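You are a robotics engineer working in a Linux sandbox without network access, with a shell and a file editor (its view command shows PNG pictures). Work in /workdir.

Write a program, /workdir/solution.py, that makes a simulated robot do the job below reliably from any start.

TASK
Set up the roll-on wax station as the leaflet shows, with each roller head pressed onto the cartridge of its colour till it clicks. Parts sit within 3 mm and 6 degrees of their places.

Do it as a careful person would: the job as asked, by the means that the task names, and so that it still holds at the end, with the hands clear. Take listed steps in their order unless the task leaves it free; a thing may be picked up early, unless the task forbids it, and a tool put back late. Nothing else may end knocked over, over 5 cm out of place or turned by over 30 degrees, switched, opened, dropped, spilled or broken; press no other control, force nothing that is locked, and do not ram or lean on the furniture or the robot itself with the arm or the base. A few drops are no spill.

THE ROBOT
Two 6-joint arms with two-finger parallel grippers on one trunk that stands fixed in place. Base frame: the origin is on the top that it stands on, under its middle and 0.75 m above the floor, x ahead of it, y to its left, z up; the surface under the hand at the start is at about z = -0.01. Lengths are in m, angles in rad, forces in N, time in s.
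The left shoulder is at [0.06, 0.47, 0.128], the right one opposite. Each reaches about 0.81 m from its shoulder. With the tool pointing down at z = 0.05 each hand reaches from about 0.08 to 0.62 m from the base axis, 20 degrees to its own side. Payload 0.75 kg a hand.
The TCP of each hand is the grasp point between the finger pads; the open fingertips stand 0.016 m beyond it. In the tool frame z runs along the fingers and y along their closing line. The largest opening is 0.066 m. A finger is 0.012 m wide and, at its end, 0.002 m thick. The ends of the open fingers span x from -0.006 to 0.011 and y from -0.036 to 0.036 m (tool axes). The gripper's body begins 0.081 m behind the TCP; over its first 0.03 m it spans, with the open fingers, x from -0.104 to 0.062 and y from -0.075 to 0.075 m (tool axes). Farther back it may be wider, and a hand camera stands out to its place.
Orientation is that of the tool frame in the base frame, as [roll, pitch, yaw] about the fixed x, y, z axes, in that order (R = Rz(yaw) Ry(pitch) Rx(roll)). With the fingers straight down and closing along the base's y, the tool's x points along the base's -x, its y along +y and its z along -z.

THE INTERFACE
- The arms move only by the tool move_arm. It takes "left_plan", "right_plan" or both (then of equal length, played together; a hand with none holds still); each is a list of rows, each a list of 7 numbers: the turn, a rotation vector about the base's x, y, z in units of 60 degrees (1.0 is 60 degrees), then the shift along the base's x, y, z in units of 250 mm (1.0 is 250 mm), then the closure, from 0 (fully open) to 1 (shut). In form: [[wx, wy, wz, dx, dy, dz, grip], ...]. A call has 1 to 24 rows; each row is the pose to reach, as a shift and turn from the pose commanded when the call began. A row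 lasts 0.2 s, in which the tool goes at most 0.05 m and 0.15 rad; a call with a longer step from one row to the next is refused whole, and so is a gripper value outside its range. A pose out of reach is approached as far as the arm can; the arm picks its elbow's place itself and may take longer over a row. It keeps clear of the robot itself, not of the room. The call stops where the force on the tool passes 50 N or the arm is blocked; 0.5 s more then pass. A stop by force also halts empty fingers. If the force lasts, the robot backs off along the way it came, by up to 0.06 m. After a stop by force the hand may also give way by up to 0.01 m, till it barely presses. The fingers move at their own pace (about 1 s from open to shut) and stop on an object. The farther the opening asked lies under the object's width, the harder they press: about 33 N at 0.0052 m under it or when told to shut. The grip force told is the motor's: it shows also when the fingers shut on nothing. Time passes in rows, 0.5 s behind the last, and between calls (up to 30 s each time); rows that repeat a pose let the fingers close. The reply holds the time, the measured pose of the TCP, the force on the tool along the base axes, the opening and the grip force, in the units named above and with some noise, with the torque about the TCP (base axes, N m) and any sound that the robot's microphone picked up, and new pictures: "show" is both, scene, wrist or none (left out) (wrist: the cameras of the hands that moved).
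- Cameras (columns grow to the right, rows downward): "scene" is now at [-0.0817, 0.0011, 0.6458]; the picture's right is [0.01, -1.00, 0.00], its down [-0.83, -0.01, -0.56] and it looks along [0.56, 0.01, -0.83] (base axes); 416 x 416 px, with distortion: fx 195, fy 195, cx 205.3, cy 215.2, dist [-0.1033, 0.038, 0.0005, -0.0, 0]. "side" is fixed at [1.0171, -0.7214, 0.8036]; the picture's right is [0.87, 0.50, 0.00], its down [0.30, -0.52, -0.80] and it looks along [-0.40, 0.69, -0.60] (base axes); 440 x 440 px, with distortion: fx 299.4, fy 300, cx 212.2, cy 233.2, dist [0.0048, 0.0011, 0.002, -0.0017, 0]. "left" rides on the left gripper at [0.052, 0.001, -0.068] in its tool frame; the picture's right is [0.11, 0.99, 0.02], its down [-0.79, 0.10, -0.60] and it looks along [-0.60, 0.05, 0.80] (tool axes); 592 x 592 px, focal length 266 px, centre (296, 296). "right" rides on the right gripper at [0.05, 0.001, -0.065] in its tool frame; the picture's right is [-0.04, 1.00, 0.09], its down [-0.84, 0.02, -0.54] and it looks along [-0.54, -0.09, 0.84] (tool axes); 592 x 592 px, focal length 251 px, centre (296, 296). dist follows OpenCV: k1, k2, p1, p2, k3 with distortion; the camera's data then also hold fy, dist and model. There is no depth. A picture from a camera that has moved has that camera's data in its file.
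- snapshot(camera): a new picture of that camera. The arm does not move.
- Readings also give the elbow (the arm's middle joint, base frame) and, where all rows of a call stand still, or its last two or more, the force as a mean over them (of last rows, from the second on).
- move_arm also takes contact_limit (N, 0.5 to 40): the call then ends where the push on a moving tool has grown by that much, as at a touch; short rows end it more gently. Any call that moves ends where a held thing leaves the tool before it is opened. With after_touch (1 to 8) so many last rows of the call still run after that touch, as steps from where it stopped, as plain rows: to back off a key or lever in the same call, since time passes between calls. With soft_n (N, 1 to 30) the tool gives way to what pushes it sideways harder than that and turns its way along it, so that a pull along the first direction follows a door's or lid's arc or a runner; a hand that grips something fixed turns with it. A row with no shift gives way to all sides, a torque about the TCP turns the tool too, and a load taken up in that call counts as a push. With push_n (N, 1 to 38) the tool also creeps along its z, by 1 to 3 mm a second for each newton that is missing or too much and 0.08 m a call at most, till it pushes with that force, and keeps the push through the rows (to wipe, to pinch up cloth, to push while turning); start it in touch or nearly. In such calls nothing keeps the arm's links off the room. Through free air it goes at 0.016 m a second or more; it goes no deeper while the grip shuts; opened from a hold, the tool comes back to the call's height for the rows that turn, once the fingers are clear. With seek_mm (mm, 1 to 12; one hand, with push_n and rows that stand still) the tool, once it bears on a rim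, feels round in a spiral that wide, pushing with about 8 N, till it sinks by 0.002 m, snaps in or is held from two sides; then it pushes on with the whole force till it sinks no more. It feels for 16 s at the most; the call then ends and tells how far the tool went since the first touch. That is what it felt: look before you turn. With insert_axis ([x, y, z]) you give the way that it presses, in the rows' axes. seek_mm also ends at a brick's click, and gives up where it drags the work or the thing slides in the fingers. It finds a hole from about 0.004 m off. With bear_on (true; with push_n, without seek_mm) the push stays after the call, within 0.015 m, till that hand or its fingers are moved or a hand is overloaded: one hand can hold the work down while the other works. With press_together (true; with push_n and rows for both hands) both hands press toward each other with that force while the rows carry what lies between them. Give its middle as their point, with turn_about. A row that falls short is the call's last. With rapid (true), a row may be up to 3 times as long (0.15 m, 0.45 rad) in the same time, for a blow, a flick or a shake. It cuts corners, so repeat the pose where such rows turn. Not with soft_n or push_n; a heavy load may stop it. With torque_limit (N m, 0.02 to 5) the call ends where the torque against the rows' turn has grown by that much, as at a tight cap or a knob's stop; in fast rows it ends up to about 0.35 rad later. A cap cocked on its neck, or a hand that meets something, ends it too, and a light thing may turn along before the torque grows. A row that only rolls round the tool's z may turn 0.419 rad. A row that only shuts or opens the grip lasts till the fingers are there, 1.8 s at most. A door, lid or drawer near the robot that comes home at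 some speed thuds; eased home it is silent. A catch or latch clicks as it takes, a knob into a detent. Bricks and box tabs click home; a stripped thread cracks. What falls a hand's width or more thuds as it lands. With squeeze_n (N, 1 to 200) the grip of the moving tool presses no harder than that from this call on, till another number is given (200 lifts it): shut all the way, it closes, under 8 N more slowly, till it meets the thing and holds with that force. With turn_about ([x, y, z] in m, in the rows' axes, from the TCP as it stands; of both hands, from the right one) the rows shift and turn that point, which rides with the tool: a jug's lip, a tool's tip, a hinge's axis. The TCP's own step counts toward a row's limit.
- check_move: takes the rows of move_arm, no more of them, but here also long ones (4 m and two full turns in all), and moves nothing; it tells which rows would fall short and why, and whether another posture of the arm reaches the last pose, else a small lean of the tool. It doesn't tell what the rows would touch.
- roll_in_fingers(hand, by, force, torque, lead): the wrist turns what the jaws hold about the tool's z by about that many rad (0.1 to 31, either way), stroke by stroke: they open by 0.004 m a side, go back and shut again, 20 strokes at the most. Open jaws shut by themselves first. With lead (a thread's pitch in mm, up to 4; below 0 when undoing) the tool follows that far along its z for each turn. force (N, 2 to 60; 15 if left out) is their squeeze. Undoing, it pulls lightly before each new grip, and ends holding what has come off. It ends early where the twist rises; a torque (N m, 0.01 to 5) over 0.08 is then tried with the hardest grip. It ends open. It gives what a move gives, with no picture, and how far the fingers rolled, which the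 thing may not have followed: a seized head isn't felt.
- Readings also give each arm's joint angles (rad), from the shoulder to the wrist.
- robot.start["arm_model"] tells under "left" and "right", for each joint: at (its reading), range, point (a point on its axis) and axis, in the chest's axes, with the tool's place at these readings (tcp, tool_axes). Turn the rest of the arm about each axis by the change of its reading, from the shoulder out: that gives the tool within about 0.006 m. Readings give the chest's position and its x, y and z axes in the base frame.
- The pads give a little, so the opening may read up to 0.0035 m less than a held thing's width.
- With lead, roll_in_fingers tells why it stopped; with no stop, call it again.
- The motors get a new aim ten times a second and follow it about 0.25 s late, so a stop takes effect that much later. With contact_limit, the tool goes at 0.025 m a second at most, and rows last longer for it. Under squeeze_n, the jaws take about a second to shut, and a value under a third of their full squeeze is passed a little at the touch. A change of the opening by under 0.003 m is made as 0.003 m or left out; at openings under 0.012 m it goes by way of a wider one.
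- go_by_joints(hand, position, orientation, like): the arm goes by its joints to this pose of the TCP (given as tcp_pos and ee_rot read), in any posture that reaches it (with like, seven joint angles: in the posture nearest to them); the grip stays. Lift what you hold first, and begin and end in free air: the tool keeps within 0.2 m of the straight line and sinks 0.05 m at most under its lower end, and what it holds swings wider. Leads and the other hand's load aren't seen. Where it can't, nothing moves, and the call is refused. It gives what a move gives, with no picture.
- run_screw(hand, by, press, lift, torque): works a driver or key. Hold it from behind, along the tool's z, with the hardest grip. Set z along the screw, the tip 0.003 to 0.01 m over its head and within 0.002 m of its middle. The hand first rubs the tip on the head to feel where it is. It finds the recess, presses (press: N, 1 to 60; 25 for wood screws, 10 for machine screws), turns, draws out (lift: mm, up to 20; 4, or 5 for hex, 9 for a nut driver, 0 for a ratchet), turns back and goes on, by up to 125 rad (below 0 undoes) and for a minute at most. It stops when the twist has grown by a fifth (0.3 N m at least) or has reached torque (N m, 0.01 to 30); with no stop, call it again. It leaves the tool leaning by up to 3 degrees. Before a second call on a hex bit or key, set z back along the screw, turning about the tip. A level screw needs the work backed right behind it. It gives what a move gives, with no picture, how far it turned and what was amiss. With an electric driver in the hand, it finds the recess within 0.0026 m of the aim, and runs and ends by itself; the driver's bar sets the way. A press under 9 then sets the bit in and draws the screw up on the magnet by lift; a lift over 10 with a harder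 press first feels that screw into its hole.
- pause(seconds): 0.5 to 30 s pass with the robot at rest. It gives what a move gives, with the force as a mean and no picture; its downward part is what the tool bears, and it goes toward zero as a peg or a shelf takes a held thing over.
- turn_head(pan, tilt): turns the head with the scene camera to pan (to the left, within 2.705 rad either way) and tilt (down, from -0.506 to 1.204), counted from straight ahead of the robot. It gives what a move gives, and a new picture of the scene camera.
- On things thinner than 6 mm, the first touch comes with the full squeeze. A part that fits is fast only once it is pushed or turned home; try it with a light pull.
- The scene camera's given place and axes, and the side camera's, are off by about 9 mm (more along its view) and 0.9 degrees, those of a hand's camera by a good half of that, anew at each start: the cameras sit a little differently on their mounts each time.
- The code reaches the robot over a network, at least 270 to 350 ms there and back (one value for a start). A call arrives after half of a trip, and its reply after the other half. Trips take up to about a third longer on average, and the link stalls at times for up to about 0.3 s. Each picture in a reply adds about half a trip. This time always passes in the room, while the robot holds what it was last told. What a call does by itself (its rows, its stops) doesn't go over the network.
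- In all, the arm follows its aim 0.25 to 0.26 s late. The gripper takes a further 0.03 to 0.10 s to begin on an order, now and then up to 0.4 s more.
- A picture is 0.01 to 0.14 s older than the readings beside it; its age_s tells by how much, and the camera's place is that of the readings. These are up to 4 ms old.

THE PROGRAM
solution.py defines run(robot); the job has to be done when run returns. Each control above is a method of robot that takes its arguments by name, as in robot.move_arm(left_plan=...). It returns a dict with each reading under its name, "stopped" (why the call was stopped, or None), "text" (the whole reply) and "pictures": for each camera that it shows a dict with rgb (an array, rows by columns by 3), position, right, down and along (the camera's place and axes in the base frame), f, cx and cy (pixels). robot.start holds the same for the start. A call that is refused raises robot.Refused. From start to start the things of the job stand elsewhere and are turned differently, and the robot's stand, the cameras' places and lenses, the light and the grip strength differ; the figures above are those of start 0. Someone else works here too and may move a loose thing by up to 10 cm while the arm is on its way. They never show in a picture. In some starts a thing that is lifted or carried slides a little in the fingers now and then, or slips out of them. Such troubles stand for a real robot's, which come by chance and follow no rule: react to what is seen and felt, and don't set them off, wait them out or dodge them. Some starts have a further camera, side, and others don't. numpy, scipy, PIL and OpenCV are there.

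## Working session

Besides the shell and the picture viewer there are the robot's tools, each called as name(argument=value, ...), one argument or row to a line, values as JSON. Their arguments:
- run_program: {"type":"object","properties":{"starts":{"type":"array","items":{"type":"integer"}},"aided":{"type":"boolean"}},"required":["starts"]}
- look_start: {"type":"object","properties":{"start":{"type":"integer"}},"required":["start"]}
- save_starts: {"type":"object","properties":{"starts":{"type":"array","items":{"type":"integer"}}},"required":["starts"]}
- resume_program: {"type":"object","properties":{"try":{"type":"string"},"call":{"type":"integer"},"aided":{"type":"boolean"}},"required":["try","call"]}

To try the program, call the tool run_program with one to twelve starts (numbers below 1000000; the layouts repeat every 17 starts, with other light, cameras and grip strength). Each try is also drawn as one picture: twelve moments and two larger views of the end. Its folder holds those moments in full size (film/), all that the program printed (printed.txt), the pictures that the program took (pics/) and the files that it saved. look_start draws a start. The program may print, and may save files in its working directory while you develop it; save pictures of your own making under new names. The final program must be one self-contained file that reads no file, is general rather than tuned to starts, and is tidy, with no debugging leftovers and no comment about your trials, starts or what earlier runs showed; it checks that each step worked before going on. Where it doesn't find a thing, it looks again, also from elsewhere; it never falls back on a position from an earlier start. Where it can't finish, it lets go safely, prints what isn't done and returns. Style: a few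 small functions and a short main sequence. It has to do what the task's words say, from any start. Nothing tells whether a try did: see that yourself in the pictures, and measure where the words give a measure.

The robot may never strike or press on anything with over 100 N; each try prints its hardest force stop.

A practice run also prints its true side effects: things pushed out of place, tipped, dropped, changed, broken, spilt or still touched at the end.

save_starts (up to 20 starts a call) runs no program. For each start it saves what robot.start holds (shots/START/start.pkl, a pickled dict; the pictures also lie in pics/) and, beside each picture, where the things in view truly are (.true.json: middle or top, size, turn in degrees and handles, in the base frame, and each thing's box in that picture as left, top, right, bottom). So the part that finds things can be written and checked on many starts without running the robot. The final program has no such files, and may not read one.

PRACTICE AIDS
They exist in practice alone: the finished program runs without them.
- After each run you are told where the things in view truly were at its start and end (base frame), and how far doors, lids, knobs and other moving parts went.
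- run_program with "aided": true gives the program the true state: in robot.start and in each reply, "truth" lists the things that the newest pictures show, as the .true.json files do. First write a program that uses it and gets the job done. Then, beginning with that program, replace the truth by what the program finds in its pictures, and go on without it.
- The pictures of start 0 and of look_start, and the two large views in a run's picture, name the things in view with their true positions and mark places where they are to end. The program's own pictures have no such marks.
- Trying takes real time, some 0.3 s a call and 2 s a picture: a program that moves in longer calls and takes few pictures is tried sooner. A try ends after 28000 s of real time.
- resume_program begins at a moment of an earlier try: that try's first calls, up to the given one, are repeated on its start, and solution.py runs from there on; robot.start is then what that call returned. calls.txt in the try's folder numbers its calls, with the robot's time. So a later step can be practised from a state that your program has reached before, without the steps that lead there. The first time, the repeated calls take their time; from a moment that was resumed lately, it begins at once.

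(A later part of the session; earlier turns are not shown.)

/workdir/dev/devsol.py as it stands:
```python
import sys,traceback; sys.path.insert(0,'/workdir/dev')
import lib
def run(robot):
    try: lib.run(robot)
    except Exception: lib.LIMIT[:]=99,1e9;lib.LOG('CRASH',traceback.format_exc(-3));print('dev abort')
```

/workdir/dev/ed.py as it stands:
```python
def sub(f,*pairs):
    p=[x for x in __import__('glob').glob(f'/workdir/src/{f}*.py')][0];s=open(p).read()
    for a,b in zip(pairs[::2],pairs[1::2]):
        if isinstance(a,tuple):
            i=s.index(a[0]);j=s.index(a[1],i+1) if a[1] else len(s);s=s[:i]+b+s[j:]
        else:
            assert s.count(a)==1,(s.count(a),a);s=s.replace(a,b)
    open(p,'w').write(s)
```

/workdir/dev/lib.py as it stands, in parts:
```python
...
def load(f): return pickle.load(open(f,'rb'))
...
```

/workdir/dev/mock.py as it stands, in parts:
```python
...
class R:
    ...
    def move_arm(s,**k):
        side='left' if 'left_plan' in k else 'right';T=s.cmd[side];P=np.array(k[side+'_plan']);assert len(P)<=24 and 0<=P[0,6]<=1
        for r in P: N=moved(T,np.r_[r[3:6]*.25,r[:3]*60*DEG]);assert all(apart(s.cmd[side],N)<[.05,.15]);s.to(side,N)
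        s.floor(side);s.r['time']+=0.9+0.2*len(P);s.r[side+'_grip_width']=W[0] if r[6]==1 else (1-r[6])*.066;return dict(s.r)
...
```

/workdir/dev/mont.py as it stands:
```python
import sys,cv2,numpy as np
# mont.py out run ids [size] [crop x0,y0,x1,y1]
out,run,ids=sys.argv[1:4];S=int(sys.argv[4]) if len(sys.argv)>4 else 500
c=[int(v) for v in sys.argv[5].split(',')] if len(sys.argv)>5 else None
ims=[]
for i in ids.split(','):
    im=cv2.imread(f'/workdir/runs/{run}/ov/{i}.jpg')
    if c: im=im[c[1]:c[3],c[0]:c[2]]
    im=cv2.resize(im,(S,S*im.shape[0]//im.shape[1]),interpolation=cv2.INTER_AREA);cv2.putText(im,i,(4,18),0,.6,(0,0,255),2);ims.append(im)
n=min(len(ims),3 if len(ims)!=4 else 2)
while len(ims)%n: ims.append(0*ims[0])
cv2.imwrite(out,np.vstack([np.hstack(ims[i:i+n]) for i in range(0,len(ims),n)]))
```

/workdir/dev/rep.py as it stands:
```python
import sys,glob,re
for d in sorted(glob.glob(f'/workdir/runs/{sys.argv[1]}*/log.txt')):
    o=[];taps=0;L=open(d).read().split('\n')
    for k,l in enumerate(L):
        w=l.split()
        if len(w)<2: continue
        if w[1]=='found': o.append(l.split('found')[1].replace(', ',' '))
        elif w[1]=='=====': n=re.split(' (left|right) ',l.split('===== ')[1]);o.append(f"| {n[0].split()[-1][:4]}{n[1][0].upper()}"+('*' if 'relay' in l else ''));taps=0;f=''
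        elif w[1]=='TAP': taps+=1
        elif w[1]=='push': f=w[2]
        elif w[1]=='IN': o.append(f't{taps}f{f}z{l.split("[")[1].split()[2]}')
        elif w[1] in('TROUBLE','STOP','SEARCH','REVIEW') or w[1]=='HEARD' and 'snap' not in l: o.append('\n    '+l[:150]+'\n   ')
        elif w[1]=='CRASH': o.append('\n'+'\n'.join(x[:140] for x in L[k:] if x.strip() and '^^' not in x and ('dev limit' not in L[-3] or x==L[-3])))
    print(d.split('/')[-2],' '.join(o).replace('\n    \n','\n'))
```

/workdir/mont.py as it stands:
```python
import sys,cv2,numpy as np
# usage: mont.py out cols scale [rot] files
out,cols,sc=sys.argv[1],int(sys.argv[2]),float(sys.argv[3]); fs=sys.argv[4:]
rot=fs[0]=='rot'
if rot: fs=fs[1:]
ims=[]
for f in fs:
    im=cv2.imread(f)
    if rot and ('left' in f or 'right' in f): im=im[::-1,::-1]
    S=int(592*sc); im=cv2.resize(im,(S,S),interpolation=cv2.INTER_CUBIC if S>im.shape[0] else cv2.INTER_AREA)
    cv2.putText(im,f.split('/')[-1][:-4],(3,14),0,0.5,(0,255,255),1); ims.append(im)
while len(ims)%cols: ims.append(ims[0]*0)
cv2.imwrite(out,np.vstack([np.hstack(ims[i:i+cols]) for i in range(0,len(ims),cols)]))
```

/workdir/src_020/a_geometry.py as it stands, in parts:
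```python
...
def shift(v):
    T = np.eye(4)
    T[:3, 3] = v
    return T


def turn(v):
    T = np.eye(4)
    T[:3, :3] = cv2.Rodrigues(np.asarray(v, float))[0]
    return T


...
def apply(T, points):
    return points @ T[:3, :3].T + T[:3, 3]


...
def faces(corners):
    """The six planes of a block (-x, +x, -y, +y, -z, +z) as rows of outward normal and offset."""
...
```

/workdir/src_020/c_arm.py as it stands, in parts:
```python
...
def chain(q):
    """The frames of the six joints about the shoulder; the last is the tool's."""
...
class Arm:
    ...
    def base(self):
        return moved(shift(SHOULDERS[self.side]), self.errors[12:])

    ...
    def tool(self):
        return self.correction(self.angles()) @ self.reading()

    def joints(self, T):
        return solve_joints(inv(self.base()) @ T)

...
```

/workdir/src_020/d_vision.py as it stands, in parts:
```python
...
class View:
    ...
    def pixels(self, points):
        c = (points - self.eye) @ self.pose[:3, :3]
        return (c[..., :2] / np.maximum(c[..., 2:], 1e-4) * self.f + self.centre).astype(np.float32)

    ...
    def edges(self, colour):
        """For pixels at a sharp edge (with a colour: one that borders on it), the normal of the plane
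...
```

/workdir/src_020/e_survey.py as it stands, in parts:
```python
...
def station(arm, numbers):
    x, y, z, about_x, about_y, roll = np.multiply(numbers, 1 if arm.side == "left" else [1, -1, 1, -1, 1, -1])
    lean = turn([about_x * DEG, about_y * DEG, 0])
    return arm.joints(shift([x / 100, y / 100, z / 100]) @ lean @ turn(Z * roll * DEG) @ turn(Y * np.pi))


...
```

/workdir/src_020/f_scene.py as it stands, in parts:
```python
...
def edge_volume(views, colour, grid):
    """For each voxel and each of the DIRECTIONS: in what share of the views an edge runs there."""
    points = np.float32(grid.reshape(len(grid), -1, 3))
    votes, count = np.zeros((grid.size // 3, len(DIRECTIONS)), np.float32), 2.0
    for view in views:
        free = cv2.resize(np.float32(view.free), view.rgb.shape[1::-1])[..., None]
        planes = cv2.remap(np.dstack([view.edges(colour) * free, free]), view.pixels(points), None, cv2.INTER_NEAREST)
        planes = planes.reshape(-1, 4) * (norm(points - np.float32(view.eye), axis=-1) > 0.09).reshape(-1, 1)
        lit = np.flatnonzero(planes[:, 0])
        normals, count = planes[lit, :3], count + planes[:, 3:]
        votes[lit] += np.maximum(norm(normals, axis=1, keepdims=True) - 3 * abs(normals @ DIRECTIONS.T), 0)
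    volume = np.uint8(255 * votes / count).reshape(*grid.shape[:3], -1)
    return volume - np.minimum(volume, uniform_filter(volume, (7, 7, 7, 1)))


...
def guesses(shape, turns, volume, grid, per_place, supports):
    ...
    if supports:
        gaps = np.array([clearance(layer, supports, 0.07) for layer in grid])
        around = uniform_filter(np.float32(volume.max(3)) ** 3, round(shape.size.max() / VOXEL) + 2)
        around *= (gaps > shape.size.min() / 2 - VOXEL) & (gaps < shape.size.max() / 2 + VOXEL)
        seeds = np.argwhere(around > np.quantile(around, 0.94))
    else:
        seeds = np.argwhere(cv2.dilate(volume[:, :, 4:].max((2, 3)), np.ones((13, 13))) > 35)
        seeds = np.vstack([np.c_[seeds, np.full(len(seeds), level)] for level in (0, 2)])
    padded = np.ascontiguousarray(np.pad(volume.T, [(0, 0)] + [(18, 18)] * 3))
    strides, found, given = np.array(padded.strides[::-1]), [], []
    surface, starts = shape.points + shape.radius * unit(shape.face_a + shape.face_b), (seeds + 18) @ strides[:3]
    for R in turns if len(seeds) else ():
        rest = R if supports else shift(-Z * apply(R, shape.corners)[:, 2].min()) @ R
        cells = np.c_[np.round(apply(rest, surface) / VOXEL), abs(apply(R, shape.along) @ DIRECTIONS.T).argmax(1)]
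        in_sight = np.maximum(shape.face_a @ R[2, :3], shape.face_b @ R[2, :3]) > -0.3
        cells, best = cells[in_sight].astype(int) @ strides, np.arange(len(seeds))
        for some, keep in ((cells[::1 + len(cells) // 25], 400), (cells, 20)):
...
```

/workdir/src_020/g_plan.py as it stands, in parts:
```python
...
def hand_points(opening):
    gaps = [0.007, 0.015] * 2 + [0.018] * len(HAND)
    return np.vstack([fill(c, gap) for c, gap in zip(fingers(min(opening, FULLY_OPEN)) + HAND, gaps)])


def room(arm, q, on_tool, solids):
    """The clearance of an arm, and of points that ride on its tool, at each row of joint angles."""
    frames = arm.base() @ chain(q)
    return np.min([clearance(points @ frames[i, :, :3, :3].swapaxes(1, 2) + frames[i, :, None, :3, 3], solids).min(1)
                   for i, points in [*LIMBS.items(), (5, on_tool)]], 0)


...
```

```bash
cd /workdir && sed -n 60,80p runs/021_start41/calls.txt; sed -n 64,76p runs/021_start39/calls.txt; grep -h gripped runs/021_start4[056]/log.txt | cut -c1-90 | head -30; python3 dev/mont.py v/c41.png 021_start41 0,2 700; cat > solution.py <<'E'
import numpy as np
def show(r,tag=''): print(tag,round(r['time'],1),r['left_tcp_pos'],r['left_ee_rot'],r['left_grip_width'],r['left_grasp_force'],r['left_wrist_force'],r['left_moment'],'CRACK' if 'crack' in r['text'] else '')
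def run(robot):
    show(robot.start)
    for w in (30,26.5,23,19.5,16,0):
        show(robot.move_arm(left_plan=[[0]*6+[1-w/66]]*3,squeeze_n=12),w)
E
```

```text
60 121.0 s move_arm
61 153.6 s move_arm
62 153.9 s snapshot
63 158.2 s move_arm
64 159.4 s move_arm
65 159.8 s snapshot
66 161.2 s move_arm
67 163.8 s move_arm
68 166.3 s move_arm
69 168.5 s move_arm
70 168.8 s snapshot
71 174.2 s move_arm
72 174.6 s snapshot
73 177.5 s move_arm
74 178.7 s move_arm
75 180.0 s move_arm
76 181.2 s move_arm
77 183.4 s move_arm
78 185.0 s move_arm
79 187.0 s move_arm
80 188.7 s move_arm
64 165.5 s move_arm
65 166.8 s move_arm
66 167.2 s snapshot
67 168.7 s move_arm
68 171.4 s move_arm
69 174.3 s move_arm
70 176.6 s move_arm
71 177.0 s snapshot
72 183.1 s move_arm
73 188.9 s move_arm
74 189.9 s move_arm
75 190.3 s snapshot
76 192.6 s move_arm
171 gripped 0.0164 0.0168 10.1 [-0.4 -0.71 -0.72 -0.12 0.06 0.3]
247 gripped 0.035 0.0355 33.2 [0.18 -0.49 0.27 -0.11 0.08 0.08]
318 gripped 0.0348 0.0355 32.8 [-0.05 -0.29 0.35 -0.09 0.07 0.09]
390 gripped 0.035 0.0355 32.6 [0.59 -0.19 -0.13 -0.1 -0.34 0.25]
463 gripped 0.0215 0.0224 32.7 [0.1 0.37 0.16 -0.15 -0.07 0.13]
551 gripped 0.0215 0.0224 32.7 [-0.33 0.41 -0.03 -0.02 -0 0.2]
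645 gripped 0.0213 0.0224 33.0 [-0.3 0.41 0.13 -0.01 -0.02 0.16]
776 gripped 0.0476 0.0485 33.2 [0.16 1.2 -0.42 0.16 -0.21 -0.04]
838 gripped 0.0226 0.0224 33.5 [0.33 0.61 0.43 -0.06 -0.14 0.12]
945 gripped 0.0216 0.0224 32.5 [-0.34 0.04 -1.5 0.06 -0.06 -0.05]
1043 gripped 0.0215 0.0224 33.1 [-1.5 -0.86 -1.2 0.1 0.45 0.15]
1120 gripped 0.0215 0.0224 32.9 [-0.84 0.29 0.24 0.17 0.15 0.34]
1194 gripped 0.0283 0.0282 15.3 [-0.32 -0.08 -0.22 -0.11 0.19 0.24]
1267 gripped 0.0283 0.0282 16.2 [1.2 2.2 0.47 0.49 -0.39 0.11]
1334 gripped 0.0283 0.0282 15.5 [-0.14 0.36 -1.7 -0.18 -0.08 -0.15]
168 gripped 0.0167 0.0171 9.6 [-0.39 -1.1 -0.03 -0.18 -0.07 -0.13]
238 gripped 0.0353 0.036 32.6 [-0.41 0.06 -0.18 -0.1 0.23 0.19]
310 gripped 0.0352 0.036 33.2 [-0.49 0.78 0.18 -0.13 0.21 -0.08]
399 gripped 0.0617 0.0626 32.9 [-0.54 -0.5 -1.4 -0.08 0.12 -0.2]
452 gripped 0.0617 0.0626 32.9 [0.07 -0.62 0.39 -0.16 -0.12 0.11]
493 gripped 0.0353 0.036 33.0 [-0.8 0.11 -0.09 0.02 0.26 -0.2]
560 gripped 0.022 0.0228 33.4 [-0.43 0.03 -0.7 -0.07 0.05 -0.02]
665 gripped 0.0485 0.0493 32.3 [1.5 0.45 0.92 0.4 -0.14 0]
731 gripped 0.0485 0.0493 32.8 [0.11 -0.46 -1.4 -0.09 0.1 -0.06]
773 gripped 0.022 0.0228 33.1 [-0.58 -0.06 0.01 -0.24 0.03 0.17]
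846 gripped 0.022 0.0228 32.5 [0.82 -0.05 0.12 -0.04 -0.17 0.27]
927 gripped 0.0219 0.0228 33.4 [1.1 0.06 0.43 -0.05 -0.27 0.14]
1051 gripped 0.0485 0.0493 32.8 [-1.0 -0.22 -1.5 -0.09 0.34 -0.18]
1123 gripped 0.0485 0.0493 32.7 [-0.38 0.13 -0.98 0.13 0.3 0.07]
1164 gripped 0.0219 0.0228 32.4 [-0.53 0.08 -1.8 -0.01 0.02 0.33]
```

View /workdir/v/c41.png

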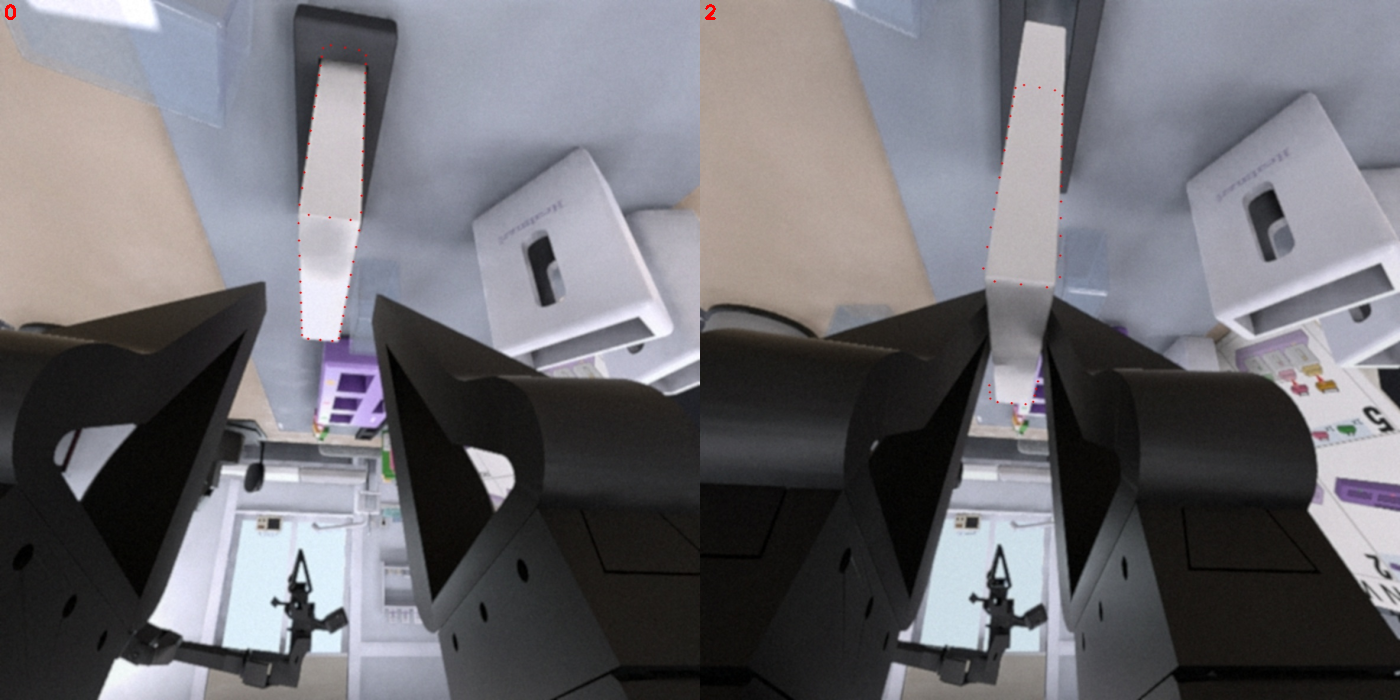

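resume_program(
  try="021_start41",
  call=67,
)

```text
start 41: the program ran to its end; ended at 174 s after 6 calls; force stops 0; side effects: wax strips broken; wax strips is still touched; picture: runs/022_start41/film.png
truly, at the start (base frame, m): wax strip carton middle [0.324, 0.302, 0.05], turned 88.0 degrees; roll-on warmer middle [0.528, 0.253, 0.05], turned 101.0 degrees; honey wax cartridge middle [0.492, -0.431, 0.055], turned 95.0 degrees; roller cover middle [0.361, 0.189, 0.029], turned -91.0 degrees; roll-on warmer middle [0.446, 0.278, 0.05], turned 57.0 degrees; rose wax cartridge middle [0.485, -0.229, 0.055], turned -127.0 degrees; roller cover middle [0.262, 0.355, 0.029], turned -14.0 degrees; roll-on warmer middle [0.514, 0.05, 0.05], turned 87.0 degrees; aloe wax cartridge middle [0.492, -0.356, 0.055], turned -145.0 degrees; roller cover middle [0.147, 0.062, 0.021], turned -171.0 degrees; wide roller head middle [0.317, -0.306, 0.017], turned 88.0 degrees; medium roller head middle [0.322, -0.231, 0.017], turned -87.0 degrees; narrow roller head middle [0.323, -0.381, 0.017], turned -108.0 degrees; wax warmer dock middle [0.374, -0.038, 0.021], turned -92.0 degrees; wax kit board middle [0.374, -0.038, 0.004], turned -92.0 degrees; wax station leaflet middle [0.643, -0.046, 0.126], turned -92.0 degrees
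truly, at the end (base frame, m): wax strip carton middle [0.324, 0.302, 0.05], turned 88.0 degrees; roll-on warmer middle [0.528, 0.253, 0.05], turned 101.0 degrees; honey wax cartridge middle [0.492, -0.431, 0.055], turned 95.0 degrees; roller cover middle [0.361, 0.189, 0.029], turned -91.0 degrees; roll-on warmer middle [0.446, 0.278, 0.05], turned 57.0 degrees; rose wax cartridge middle [0.485, -0.229, 0.055], turned -127.0 degrees; roller cover middle [0.262, 0.355, 0.029], turned -14.0 degrees; roll-on warmer middle [0.514, 0.05, 0.05], turned 87.0 degrees; aloe wax cartridge middle [0.492, -0.356, 0.055], turned -145.0 degrees; roller cover middle [0.147, 0.062, 0.021], turned -171.0 degrees; wide roller head middle [0.317, -0.306, 0.017], turned 88.0 degrees; medium roller head middle [0.322, -0.231, 0.017], turned -87.0 degrees; narrow roller head middle [0.323, -0.381, 0.017], turned -108.0 degrees; wax warmer dock middle [0.374, -0.038, 0.021], turned -92.0 degrees; wax kit board middle [0.374, -0.038, 0.004], turned -92.0 degrees
 163.8 [0.3275, 0.3056, 0.0951] [-3.122, 0.555, 1.606] 0.0341 0.1 [0.9, 0.8, 2.3] [0.01, 0.05, -0.04] 
30 165.2 [0.3261, 0.3044, 0.0945] [-3.117, 0.552, 1.608] 0.0301 0.0 [-0.9, 1.6, 1.9] [-0.02, 0.01, -0.02] 
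26.5 166.7 [0.3263, 0.3042, 0.0941] [-3.121, 0.548, 1.604] 0.027 0.0 [0.7, 0.6, 0.2] [-0.01, 0.03, -0.06] 
23 168.3 [0.3267, 0.3038, 0.0943] [-3.121, 0.549, 1.604] 0.0229 0.0 [1.1, -0.8, 1.2] [0.03, -0.01, 0.02] 
19.5 169.7 [0.3265, 0.3033, 0.0942] [-3.122, 0.553, 1.602] 0.0189 0.1 [1.2, -1.5, 1.5] [0.02, 0.06, -0.03] 
16 172.3 [0.326, 0.3036, 0.0941] [-3.119, 0.553, 1.604] 0.0164 0.2 [-0.2, -0.8, 0.4] [0.05, 0.03, -0.05] CRACK
0 174.0 [0.3259, 0.3035, 0.0942] [-3.121, 0.553, 1.602] 0.0118 11.4 [-0.4, -0.3, 0.2] [0.09, -0.08, -0.02]
```

```bash
cd /workdir && cat > solution.py <<'E'
import numpy as np
def show(r,tag=''): print(tag,round(r['time'],1),r['left_tcp_pos'],r['left_grip_width'],r['left_grasp_force'],r['left_wrist_force'],'CRACK' if 'crack' in r['text'] else '')
def run(robot):
    show(robot.start)
    for n in (2,3,4,5,6,7,7.9,9,10,12,15,20,25,33):
        show(robot.move_arm(left_plan=[[0]*6+[1]]*3,squeeze_n=n),n)
E
```

```text
(no output)
```

resume_program(
  try="021_start41",
  call=67,
)

```text
start 41: the program ran to its end; ended at 186 s after 14 calls; force stops 0; side effects: wax strips broken; wax strips is still touched; picture: runs/023_start41/film.png
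truly, at the start (base frame, m): wax strip carton middle [0.324, 0.302, 0.05], turned 88.0 degrees; roll-on warmer middle [0.528, 0.253, 0.05], turned 101.0 degrees; honey wax cartridge middle [0.492, -0.431, 0.055], turned 95.0 degrees; roller cover middle [0.361, 0.189, 0.029], turned -91.0 degrees; roll-on warmer middle [0.446, 0.278, 0.05], turned 57.0 degrees; rose wax cartridge middle [0.485, -0.229, 0.055], turned -127.0 degrees; roller cover middle [0.262, 0.355, 0.029], turned -14.0 degrees; roll-on warmer middle [0.514, 0.05, 0.05], turned 87.0 degrees; aloe wax cartridge middle [0.492, -0.356, 0.055], turned -145.0 degrees; roller cover middle [0.147, 0.062, 0.021], turned -171.0 degrees; wide roller head middle [0.317, -0.306, 0.017], turned 88.0 degrees; medium roller head middle [0.322, -0.231, 0.017], turned -87.0 degrees; narrow roller head middle [0.323, -0.381, 0.017], turned -108.0 degrees; wax warmer dock middle [0.374, -0.038, 0.021], turned -92.0 degrees; wax kit board middle [0.374, -0.038, 0.004], turned -92.0 degrees; wax station leaflet middle [0.643, -0.046, 0.126], turned -92.0 degrees
truly, at the end (base frame, m): wax strip carton middle [0.325, 0.302, 0.05], turned 88.0 degrees; roll-on warmer middle [0.528, 0.253, 0.05], turned 101.0 degrees; honey wax cartridge middle [0.492, -0.431, 0.055], turned 95.0 degrees; roller cover middle [0.361, 0.189, 0.029], turned -91.0 degrees; roll-on warmer middle [0.446, 0.278, 0.05], turned 57.0 degrees; rose wax cartridge middle [0.485, -0.229, 0.055], turned -127.0 degrees; roller cover middle [0.262, 0.355, 0.029], turned -14.0 degrees; roll-on warmer middle [0.514, 0.05, 0.05], turned 87.0 degrees; aloe wax cartridge middle [0.492, -0.356, 0.055], turned -145.0 degrees; roller cover middle [0.147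, 0.062, 0.021], turned -171.0 degrees; wide roller head middle [0.317, -0.306, 0.017], turned 88.0 degrees; medium roller head middle [0.322, -0.231, 0.017], turned -87.0 degrees; narrow roller head middle [0.323, -0.381, 0.017], turned -108.0 degrees; wax warmer dock middle [0.374, -0.038, 0.021], turned -92.0 degrees; wax kit board middle [0.374, -0.038, 0.004], turned -92.0 degrees
 163.8 [0.3275, 0.3056, 0.0951] 0.0341 0.1 [0.9, 0.8, 2.3] 
2 166.4 [0.3265, 0.3037, 0.0945] 0.0174 3.1 [-0.1, 1.4, 4.1] 
3 167.9 [0.3266, 0.3037, 0.0945] 0.0174 3.3 [0.6, 0.5, 3.1] 
4 169.3 [0.3266, 0.3037, 0.0945] 0.0174 3.0 [0.2, 0.9, 3.6] 
5 170.7 [0.3266, 0.3037, 0.0945] 0.017 3.8 [-0.1, 0.2, 2.8] 
6 172.1 [0.3266, 0.3037, 0.0945] 0.0164 5.7 [-0.2, -0.2, 3.1] 
7 173.5 [0.3266, 0.3037, 0.0945] 0.0164 5.7 [0.5, 1.4, 3.3] 
7.9 174.9 [0.3266, 0.3037, 0.0945] 0.0161 6.0 [0.5, 0.3, 3.2] 
9 176.9 [0.3266, 0.3037, 0.0945] 0.0146 8.5 [0.0, 0.2, 2.7] 
10 178.8 [0.3266, 0.3037, 0.0945] 0.0139 8.4 [0.5, 0.3, 3.8] 
12 180.2 [0.3266, 0.3037, 0.0945] 0.0127 10.3 [0.2, -0.3, 3.6] CRACK
15 181.7 [0.3266, 0.3037, 0.0945] 0.0118 12.0 [0.2, 0.4, 3.6] 
20 183.1 [0.3266, 0.3037, 0.0945] 0.0115 23.6 [0.4, 0.2, 4.4] 
25 184.5 [0.3266, 0.3037, 0.0945] 0.0115 22.4 [0.2, 0.0, 4.2] 
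33 185.9 [0.3266, 0.3037, 0.0945] 0.0115 22.9 [-0.3, 0.6, 3.6]
```

```bash
cd /workdir && cat > solution.py <<'E'
import numpy as np
def run(robot):
    def g(c,n):
        r=robot.move_arm(left_plan=[[0]*6+[c]]*3,squeeze_n=n);return f"{r['left_grip_width']*1e3:.1f}/{r['left_grasp_force']}"+('CRACK' if 'crack' in r['text'] else '')
    for n in (1,2,3,4,5,6,7,7.9,9,10):
        print(n,g(1,n),g(1,n),'back',g(1,1),g(.62,1)[:0],'anew',g(1,1))
E
python3 dev/rep.py 0[12][189] | grep -o "^[0-9_a-z]* \|cart[LR]\*\? t[0-9]*f[0-9]*z[-0-9.]*" | awk '/start/{printf "\n%s",$0;n=0;next} n==0{printf "%s",$0;n=1}'; grep gripped runs/021_start43/log.txt | tail -2
```

```text
018_start10 cartL t1f11z0.15
018_start13 cartL t1f11z0.01
018_start14 cartL t1f11z0.24
018_start15 cartL t1f11z0.03
018_start16 cartL t1f11z0.07
018_start20 cartL t1f7z0.37
018_start21 cartL t1f11z-0.3
018_start24 cartL t1f7z0.22
019_start13  
019_start15 cartL t2f7z0.45
019_start21 cartL t1f8z0.01
019_start24 cartL t1f8z0.1
021_start36  
021_start39  
021_start40 cartL t1f8z0.02
021_start41  
021_start43  
021_start45 cartL t1f8z0.01
021_start46 cartL t1f8z0.282164 gripped 0.0215 0.0222 29.2 [1.6 0.33 -0.29 0.1 0.1 -0.13]
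2249 gripped 0.0279 0.0279 16.4 [0.64 0.13 0.9 -0.03 -0.29 0.33]
```

resume_program(
  try="021_start41",
  call=67,
)

```text
start 41: the program ran to its end; ended at 247 s after 50 calls; force stops 0; side effects: wax strips broken; wax strips is still touched; picture: runs/024_start41/film.png
truly, at the start (base frame, m): wax strip carton middle [0.324, 0.302, 0.05], turned 88.0 degrees; roll-on warmer middle [0.528, 0.253, 0.05], turned 101.0 degrees; honey wax cartridge middle [0.492, -0.431, 0.055], turned 95.0 degrees; roller cover middle [0.361, 0.189, 0.029], turned -91.0 degrees; roll-on warmer middle [0.446, 0.278, 0.05], turned 57.0 degrees; rose wax cartridge middle [0.485, -0.229, 0.055], turned -127.0 degrees; roller cover middle [0.262, 0.355, 0.029], turned -14.0 degrees; roll-on warmer middle [0.514, 0.05, 0.05], turned 87.0 degrees; aloe wax cartridge middle [0.492, -0.356, 0.055], turned -145.0 degrees; roller cover middle [0.147, 0.062, 0.021], turned -171.0 degrees; wide roller head middle [0.317, -0.306, 0.017], turned 88.0 degrees; medium roller head middle [0.322, -0.231, 0.017], turned -87.0 degrees; narrow roller head middle [0.323, -0.381, 0.017], turned -108.0 degrees; wax warmer dock middle [0.374, -0.038, 0.021], turned -92.0 degrees; wax kit board middle [0.374, -0.038, 0.004], turned -92.0 degrees; wax station leaflet middle [0.643, -0.046, 0.126], turned -92.0 degrees
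truly, at the end (base frame, m): wax strip carton middle [0.322, 0.301, 0.05], turned 88.0 degrees; roll-on warmer middle [0.528, 0.253, 0.05], turned 101.0 degrees; honey wax cartridge middle [0.492, -0.431, 0.055], turned 95.0 degrees; roller cover middle [0.361, 0.189, 0.029], turned -91.0 degrees; roll-on warmer middle [0.446, 0.278, 0.05], turned 57.0 degrees; rose wax cartridge middle [0.485, -0.229, 0.055], turned -127.0 degrees; roller cover middle [0.262, 0.355, 0.029], turned -14.0 degrees; roll-on warmer middle [0.514, 0.05, 0.05], turned 87.0 degrees; aloe wax cartridge middle [0.492, -0.356, 0.055], turned -145.0 degrees; roller cover middle [0.147, 0.062, 0.021], turned -171.0 degrees; wide roller head middle [0.317, -0.306, 0.017], turned 88.0 degrees; medium roller head middle [0.322, -0.231, 0.017], turned -87.0 degrees; narrow roller head middle [0.323, -0.381, 0.017], turned -108.0 degrees; wax warmer dock middle [0.374, -0.038, 0.021], turned -92.0 degrees; wax kit board middle [0.374, -0.038, 0.004], turned -92.0 degrees
1 17.0/1.8 17.0/2.1 back 17.0/1.8  anew 17.0/2.5
2 17.0/2.0 17.0/2.1 back 17.0/2.0  anew 16.4/2.0
3 16.4/2.0 16.4/2.0 back 16.4/1.7  anew 16.4/2.4
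4 15.8/3.2 15.8/3.8 back 15.8/2.5  anew 16.1/2.3
5 15.5/3.6 15.5/3.7 back 15.8/2.7  anew 16.1/1.0
6 15.5/5.6 15.5/5.2 back 15.5/3.0  anew 15.8/0.9
7 15.2/5.8 15.2/5.4 back 15.2/2.4  anew 15.2/2.4
7.9 14.6/6.3 14.6/5.8 back 15.2/2.2  anew 14.9/2.2
9 14.3/8.5 14.3/8.2 back 14.6/2.4  anew 14.6/2.5
10 13.9/8.1CRACK 13.9/8.8 back 14.3/2.4  anew 14.3/2.1
```

resume_program(
  try="021_start39",
  call=68,
)

```text
start 39: the program ran to its end; ended at 259 s after 50 calls; force stops 0; side effects: wax strips broken; wax strips is still touched; picture: runs/025_start39/film.png
truly, at the start (base frame, m): wax strip carton middle [0.29, 0.247, 0.046], turned -92.0 degrees; roll-on warmer middle [0.327, 0.356, 0.038], turned -144.0 degrees; honey wax cartridge middle [0.446, -0.168, 0.05], turned -165.0 degrees; roller cover middle [0.316, 0.105, 0.025], turned -122.0 degrees; roll-on warmer middle [0.479, 0.191, 0.046], turned -63.0 degrees; rose wax cartridge middle [0.314, -0.425, 0.05], turned -168.0 degrees; roller cover middle [0.243, 0.148, 0.025], turned -92.0 degrees; roll-on warmer middle [0.441, -0.019, 0.046], turned 144.0 degrees; aloe wax cartridge middle [0.532, -0.465, 0.002], turned -88.0 degrees; roller cover middle [0.12, -0.115, 0.017], turned 25.0 degrees; wide roller head middle [0.287, -0.354, 0.014], turned 89.0 degrees; medium roller head middle [0.207, -0.52, 0.001], turned 86.0 degrees; narrow roller head middle [0.294, -0.272, 0.014], turned 73.0 degrees; wax warmer dock middle [0.334, -0.084, 0.017], turned -92.0 degrees; wax kit board middle [0.334, -0.084, 0.001], turned -92.0 degrees; wax station leaflet middle [0.605, -0.108, 0.123], turned -92.0 degrees
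truly, at the end (base frame, m): wax strip carton middle [0.29, 0.247, 0.046], turned -92.0 degrees; roll-on warmer middle [0.327, 0.356, 0.038], turned -144.0 degrees; honey wax cartridge middle [0.446, -0.168, 0.05], turned -165.0 degrees; roller cover middle [0.316, 0.105, 0.025], turned -122.0 degrees; roll-on warmer middle [0.479, 0.191, 0.046], turned -63.0 degrees; rose wax cartridge middle [0.314, -0.425, 0.05], turned -168.0 degrees; roller cover middle [0.243, 0.148, 0.025], turned -92.0 degrees; roll-on warmer middle [0.441, -0.019, 0.046], turned 144.0 degrees; aloe wax cartridge middle [0.532, -0.465, 0.002], turned -88.0 degrees; roller cover middle [0.12, -0.115, 0.017], turned 25.0 degrees; wide roller head middle [0.287, -0.354, 0.014], turned 89.0 degrees; medium roller head middle [0.207, -0.52, 0.001], turned 86.0 degrees; narrow roller head middle [0.294, -0.272, 0.014], turned 73.0 degrees; wax warmer dock middle [0.334, -0.084, 0.017], turned -92.0 degrees; wax kit board middle [0.334, -0.084, 0.001], turned -92.0 degrees; gift kit board middle [0.309, -0.083, -0.134], turned -92.0 degrees
1 17.3/0.9 17.3/1.0 back 17.3/0.1  anew 15.7/1.8
2 15.7/3.2 15.7/2.7 back 15.7/3.0  anew 15.8/1.2
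3 14.8/3.2 14.8/3.4 back 14.8/2.9  anew 14.2/2.2
4 14.2/2.2 14.2/1.7 back 14.2/1.8  anew 13.7/2.4CRACK
5 13.7/2.9 13.7/2.8 back 13.7/2.6  anew 13.7/2.5
6 13.1/5.4 13.1/5.1 back 13.1/4.0  anew 13.1/3.3
7 12.6/4.9 12.6/4.5 back 12.8/3.5  anew 12.8/2.9
7.9 12.2/9.7 12.2/9.7 back 12.4/3.8  anew 12.6/0.9
9 12.1/9.8 12.1/9.3 back 12.1/3.5  anew 12.4/0.3
10 11.9/9.8 11.9/9.5 back 12.1/3.6  anew 12.4/0.9
```

```bash
cd /workdir/dev && cp devsol.py ../solution.py && export OMP_NUM_THREADS=1 && cat det.py && (ulimit -v 3500000; timeout 500 /usr/bin/env bash -c "time python3 det.py 021_start42" 2>&1 | tail -20)
```

```text
from lib import *
import crops
NAME={'honey':'yellow','rose':'pink','aloe':'green','wide':'yellow','medium':'pink','narrow':'green'}
def tname(t):
    w=t['name'].split();return (NAME[w[0]]+' ' if w[0] in NAME else '')+w[-1]
def compare(sc,tr,verbose=True):
    d=[t for t in tr if tname(t)=='dock'][0];G=shift(d['centre'])@inv(shift(sc.dock.pose[:3,3]));o=[]
    for p in sc.parts:
        if p.pose is None: o.append(f'{p.name} MISSING');continue
        T=G@p.pose;c=[t for t in tr if tname(t)==p.name]
        if not c: continue
        t=min(c,key=lambda t:norm(t['centre']-T[:3,3]));e=norm(t['centre']-T[:3,3])/MM;tl=np.arccos(T[2,2].clip(-1,1))/DEG-t['tilt']
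        o.append(f'{p.kind[:2]}{getattr(p,"share",0)*100:.0f}/{getattr(p,"tries",0)}'+(f' [{p.name} {e:.0f}mm tilt {tl+t["tilt"]:.0f} vs {t["tilt"]}]' if e>6 or abs(tl)>3 else ''))
    return ' '.join(o)
if __name__=='__main__':
  for run in sys.argv[1:]:
    s=int(run.split('start')[1]);arms,views,M,_=load(f'/workdir/runs/{run}/survey.pkl');t=time.time();sc=Scene(arms,views,M);t1=time.time();tr=crops.truth(s);ims=[]
    sc.search(views);cv2.imwrite(f'/workdir/v/vol{s}.png',cv2.resize(sc.volume[::-1,::-1,4:].max((2,3)),None,fx=3,fy=3))
    print(s,f'{t1-t:.0f}s {time.time()-t1:.0f}s scale {sc.dock.scale:.3f}',compare(sc,tr),flush=True)
    sc.volume=None;dump(sc,f'/workdir/runs/{run}/scene.pkl')
Traceback (most recent call last):
  File "/workdir/dev/det.py", line 19, in <module>
    print(s,f'{t1-t:.0f}s {time.time()-t1:.0f}s scale {sc.dock.scale:.3f}',compare(sc,tr),flush=True)
                                                                           ~~~~~~~^^^^^^^
  File "/workdir/dev/det.py", line 7, in compare
    d=[t for t in tr if tname(t)=='dock'][0];G=shift(d['centre'])@inv(shift(sc.dock.pose[:3,3]));o=[]
      ~~~~~~~~~~~~~~~~~~~~~~~~~~~~~~~~~~~^^^
IndexError: list index out of range

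real	1m5.776s
user	1m1.115s
sys	0m5.286s
```

```bash
cd /workdir && grep -n -B6 -A24 -m1 "STOP" runs/021_start40/log.txt | cut -c1-420; echo; grep -n -B3 -A1 "STOP" runs/021_start39/log.txt runs/021_start36/log.txt| cut -c18-420
```

```text
158-776 gripped 0.0476 0.0485 33.2 [0.16 1.2 -0.42 0.16 -0.21 -0.04]
159-779   fit yellow head [0.05 -0.01 -0.26 0.06 -0.47 -0.05] 0.75 0.75 [52] #63
160-789   fit yellow head [0.03 -0.06 -0.04 -0.01 -0.19 -0] 0.75 0.75 [58] #64
161-793   fit yellow head [0.05 -0.01 -0.04 0.01 -0.08 0] 0.75 0.75 [58] #65
162-796 put down [-0.48 1.3 1.7 0.92 0.06 0.2] [-2.8 -8.1 14.8]
163-801 HEARD right hand out of reach, approached as far as the arm can: row 6 (row 6: the arm would meet the robot's body; short by 0.004 m and 0.0 rad)
164:801 STOP out of reach [0.9 2.3 -1.3] 0.0606
165-802 TROUBLE yellow head the right arm stopped: out of reach
166-808 HEARD right hand out of reach, approached as far as the arm can: row 1 (row 1: the arm would meet the robot's body; short by 0.005 m and 0.0 rad)
167-808 STOP out of reach [0.8 1.2 -0.9] 0.0606
168-809 TROUBLE recover the right arm stopped: out of reach
169-812 HEARD right hand out of reach, approached as far as the arm can: row 1 (row 1: the arm would meet the robot's body; short by 0.004 m and 0.0 rad)
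170-812 STOP out of reach [0.4 1.7 -1.6] 0.0606
171-813 TROUBLE recover the right arm stopped: out of reach
172-816 HEARD right hand out of reach, approached as far as the arm can: row 1 (row 1: the arm would meet the robot's body; short by 0.005 m and 0.0 rad)
173-816 STOP out of reach [1.9 1.6 -0.8] 0.0606
174-817 TROUBLE recover the right arm stopped: out of reach
175-820 HEARD right hand out of reach, approached as far as the arm can: row 1 (row 1: the arm would meet the robot's body; short by 0.006 m and 0.0 rad)
176-820 STOP out of reach [0.6 1.9 -2.2] 0.0606
177-821 TROUBLE recover the right arm stopped: out of reach
178-821 ===== yellow head right direct cost 3.4 width 0.022 tilt [24.8 18.1]
179-832   fit yellow head [-0.5 0.33 0.07 -0.01 -0.01 -0.09] 0.53 0.53 [100] #66
180-832   fit yellow head [-0.43 0.46 0.56 -0.04 -0.01 0.05] 0.50 0.50 [102  95] #67
181-836 at grip [-0.53 0.47 0.3 -0.15 0.19 0.22]
182-838 gripped 0.0226 0.0224 33.5 [0.33 0.61 0.43 -0.06 -0.14 0.12]
183-840   fit yellow head [1.6 0.34 4.1 0.14 8.1 0.31] 0.40 0.43 [75] #68
184-848   fit yellow head [-7.3 -0.19 -1.9 0.38 9.8 0.18] 0.46 0.50 [78] #69
185-848   fit dock [-0.19 -0.31 0.03 0 0 0.01] 0.84 0.84 [17] #70
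186-848   track warmer [0.01 -0.28 0.06 -0.02 -0 -0.08] [35.7] [37] #71
187-848   track yellow cartridge [0.09 -0.18 -0 0.01 0 -0.01] [18.8] [32] #72
188-858 TAP head 0 [0 0] [-6.2 1.2 10.4 1.2 2.1 0.01] [1.8 0.8 15.3]

log.txt-195-979   fit carton [-0.13 -0.04 -0.03 0 -0.01 0.05] 0.26 0.26 [26] #106
log.txt-196-979 TROUBLE carton it is no longer where it was seen
log.txt-197-991 HEARD stops so far: 1 stopped in row 15 (left hand): the arm was blocked (hand on something outside); the commanded pose is now the measured one
log.txt:198:991 STOP stopped in row 15 (left hand): the arm was blocked (hand on something outside); the commanded pose is now the measured one [3.0 1.0 0.9] 0.0661
log.txt-199-992 TROUBLE table the left arm stopped: stopped in row 15 (left hand): the arm was blocked (hand on something outside); the commanded pose is now the measured one

log.txt-204-1000 HEARD stops so far: 1
log.txt-205-1006 HEARD stops so far: 1
log.txt-206-1012 HEARD stops so far: 2 stopped in row 20 (left hand): the arm was blocked (hand on something outside); the commanded pose is now the measured one
log.txt:207:1012 STOP stopped in row 20 (left hand): the arm was blocked (hand on something outside); the commanded pose is now the measured one [0.8 0.7 0.9] 0.0659
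log.txt-208-1013 TROUBLE table the left arm stopped: stopped in row 20 (left hand): the arm was blocked (hand on something outside); the commanded pose is now the measured one

log.txt-213-1021 HEARD stops so far: 2
log.txt-214-1027 HEARD stops so far: 2
log.txt-215-1031 HEARD stops so far: 3 stopped in row 17 (left hand): the arm was blocked (hand on something outside); the commanded pose is now the measured one
log.txt:216:1031 STOP stopped in row 17 (left hand): the arm was blocked (hand on something outside); the commanded pose is now the measured one [-6.0 -2.0 -1.6] 0.0659
log.txt-217-1032 CRASH Traceback (most recent call last):

log.txt-87-613   fit carton [0.26 -0.32 0.01 0.01 0.02 -0.52] 0.44 0.44 [78 46] #34
log.txt-88-613 TROUBLE carton it is no longer where it was seen
log.txt-89-654 HEARD right hand out of reach, approached as far as the arm can: row 23 (row 23: the arm would meet the robot's body; short by 0.001 m and 0.087 rad)
log.txt:90:654 STOP out of reach [2.6 0.8 0.2] 0.0661
log.txt-91-655 TROUBLE table the right arm stopped: out of reach
```

```bash
cd /workdir/dev && export OMP_NUM_THREADS=1; python3 - <<'E'
from ed import sub
sub('f_',('    points = np.float32(grid.reshape(len(grid), -1, 3))','    return volume - np.minimum'),'''    votes, counts = np.zeros((*grid.shape[:3], len(DIRECTIONS)), np.uint16), np.full(grid.shape[:3], 2, np.uint16)
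    for view in views:
        free = cv2.resize(np.float32(view.free), view.rgb.shape[1::-1])[..., None]
        image = np.dstack([view.edges(colour) * free, free])
        for layer, vote, count in zip(grid, votes, counts):
            planes = cv2.remap(image, view.pixels(layer), None, cv2.INTER_NEAREST)
            seen = (planes[..., 3] > 0.5) & (norm(layer - view.eye, axis=-1) > 0.09)
            lit = seen & (planes[..., 0] != 0)
            normals = planes[lit, :3]
            along = norm(normals, axis=1, keepdims=True) - 3 * abs(normals @ DIRECTIONS.T)
            vote[lit] += np.uint16(255 * np.maximum(along, 0))
            count += seen
    votes //= counts[..., None]
    volume = np.uint8(votes)
''','np.ascontiguousarray(np.pad(volume.T, [(0, 0)] + [(18, 18)] * 3))','np.pad(np.ascontiguousarray(volume.T), [(0, 0)] + [(18, 18)] * 3)')
E
python3 mem.py 021_start42; ls ../runs/021_start39/st ../runs/021_start36/st ../runs/021_start40/st; python3 - <<'E'
from lib import *
for f in ['021_start39/st/99','021_start39/st/101','021_start36/st/65','021_start40/st/82']:
  for g in sorted(_g.glob(f'/workdir/runs/{f}*') if 0 else __import__('glob').glob(f'/workdir/runs/{f}*')):
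    sc,_=load(g)
    for a in sc.arms:
        q=a.joints(a.tool())
        if abs(q-station(a,PARK)).max()<.1: continue
        F=a.base()@chain(q)
        print(g[-28:],a.side,'q',q,'tcp',F[5,:3,3]*100,'z',F[5,:3,2],'x',F[5,:3,0],'wrist',F[3,:3,3]*100,'elbow',F[2,:3,3]*100,[round(float(room(a,q[None],hand_points(.066),[faces(c)])[0])*1e3) for c in ROBOT+[sc.leaflet]])
E
```

```text
import 96 MB 0 s
load 124 MB 0 s
match 218 MB 6 s
cal 218 MB 7 s
scene 218 MB 8 s
pre 269 MB 9 s
vol (198, 353, 33, 21) 511 MB 13 s
pre 511 MB 22 s
vol (198, 353, 33, 21) 561 MB 26 s
pre 561 MB 35 s
vol (198, 353, 33, 21) 561 MB 39 s
pre 561 MB 49 s
vol (198, 353, 33, 21) 561 MB 55 s
search 561 MB 65 s
[83, 62, 83, 78, 86, 73, 91, 85, 85, 80, 84, 81, 79]
pre 561 MB 65 s
vol (118, 118, 62, 21) 561 MB 69 s
near 561 MB 101 s
../runs/021_start36/st:
122.7.pkl
228.7.pkl
249.6.pkl
391.7.pkl
416.6.pkl
526.6.pkl
606.0.pkl
619.1.pkl
661.0.pkl

../runs/021_start39/st:
1018.8.pkl
124.7.pkl
407.0.pkl
427.0.pkl
725.9.pkl
738.6.pkl
825.2.pkl
985.2.pkl
998.3.pkl

../runs/021_start40/st:
1005.3.pkl
1105.4.pkl
1175.1.pkl
124.6.pkl
1248.3.pkl
1309.0.pkl
1394.3.pkl
218.8.pkl
298.4.pkl
368.5.pkl
440.8.pkl
534.6.pkl
620.9.pkl
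705.6.pkl
820.7.pkl
918.3.pkl
uns/021_start39/st/998.3.pkl left q [ 0.2   0.72  0.67 -0.09  1.75 -1.83] tcp [59.14 55.38 16.65] z [ 0.01 -0.08 -1.  ] x [ 0.42 -0.9   0.08] wrist [58.87 57.05 36.55] elbow [29.9  51.31 31.28] [50, 50, 50, 50, 50, 50, 50, 50]
ns/021_start39/st/1018.8.pkl left q [ 0.36  0.71  0.95  0.09  1.69 -2.28] tcp [51.9  65.81  9.5 ] z [-0.23  0.02 -0.97] x [ 0.85 -0.48 -0.21] wrist [56.53 65.47 28.92] elbow [28.56 54.97 31.67] [50, 50, 50, 50, 50, 50, 50, 50]
uns/021_start40/st/820.7.pkl right q [ 0.84 -0.34  2.8   1.33  0.55  1.17] tcp [ 14.24 -22.78   5.05] z [-0.08  0.67 -0.74] x [-0.06  0.74  0.67] wrist [ 15.78 -36.16  19.8 ] elbow [  3.03 -50.26  43.02] [50, 26, 23, 14, 50, 50, 50, 50]
```

View /workdir/runs/021_start39/film.png

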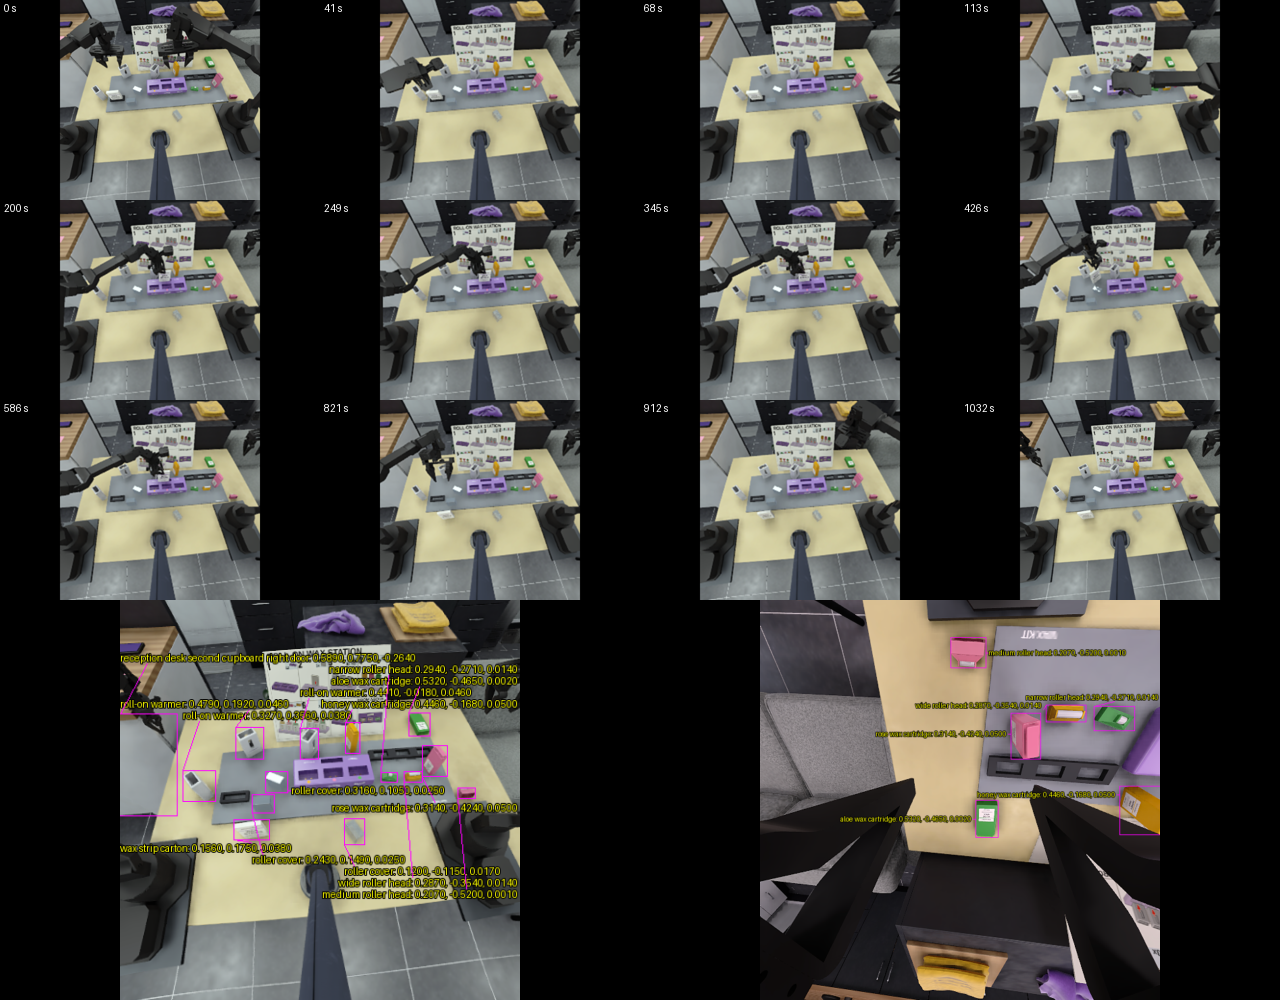

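```bash
cd /workdir/dev && export OMP_NUM_THREADS=1; cat crops.py | head -20; python3 - <<'E'
from lib import *
import json,glob,collections
sc,_=load('/workdir/runs/021_start39/st/985.2.pkl');print([(p.name,p.last_seen[:3,3],p.share,apply(inv(sc.table),p.last_seen[:3,3])) for p in sc.parts if p.last_seen is not None])
D=collections.defaultdict(list)
for d in sorted(glob.glob('/workdir/shots/*')):
    T={}
    for f in glob.glob(d+'/**/*.true.json',recursive=True):
        j=json.load(open(f));j=j if isinstance(j,list) else j.get('things',j)
        for t in j: T[t['name']+str(t.get('middle',t.get('centre')))]=t
    dk=[t for t in T.values() if 'dock' in t['name']]
    if not dk: continue
    k=[x for x in dk[0] if 'turn' in x][0]
    F=shift(dk[0]['centre'])@turn(Z*(dk[0][k]+90)*DEG)
    for t in T.values():
        if 'centre' in t: D[t['name']].append(np.r_[apply(inv(F),np.array(t['centre'])),t['size']])
for n,v in D.items():
    v=np.array(v)
    if abs(v[:,:2]).max()<1.3: print(n,len(v),v[:,:3].min(0),v[:,:3].max(0),v[0,3:])
E
```

```text
import sys; sys.path.insert(0,'/workdir/dev')
from cal import *
def getpics(run,calrun):
    log,pics,st=pickle.load(open(run+'/log.pkl','rb'));pics=[p for p in pics if p['cam'] in SIDE];x=np.load(calrun+'/x.npy')
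    for p,C in zip(pics,cams(pics,x)): p['C']=C
    return pics,x
def proj(p,X):
    Y=(np.asarray(X)-p['C'][:3,3])@p['C'][:3,:3];return Y[...,:2]/Y[...,2:]*p['f']+295.5
def virt(p,c,half,n=380):
    o=p['C'][:3,3];z=c-o;d=np.linalg.norm(z);z/=d;x=np.cross(z,[0,0,1.]);x/=np.linalg.norm(x);R=np.c_[x,np.cross(z,x),z];f=n/2/half*d
    K=lambda f,c:np.array([[f,0,c],[0,f,c],[0,0,1]])
    H=K(f,n/2)@R.T@p['C'][:3,:3]@inv(K(p['f'],295.5))
    return cv2.warpPerspective(p['rgb'][...,::-1],H,(n,n),flags=cv2.INTER_CUBIC),H
def sheet(ims,cols,out='v/a.png'):
    while len(ims)%cols: ims.append(ims[0]*0)
    cv2.imwrite(out,np.vstack([np.hstack(ims[i:i+cols]) for i in range(0,len(ims),cols)]))
if __name__=='__main__':
    ims=[]
    for s in (0,11):
        pics,x=getpics(f'runs/005_start{s}',f'runs/004_start{s}')
[('carton', array([0.62, 0.61, 0.05]), np.float64(0.5822437731045647), array([-0.71,  0.26,  0.06]))]Traceback (most recent call last):
  File "<stdin>", line 12, in <module>
IndexError: list index out of range
```

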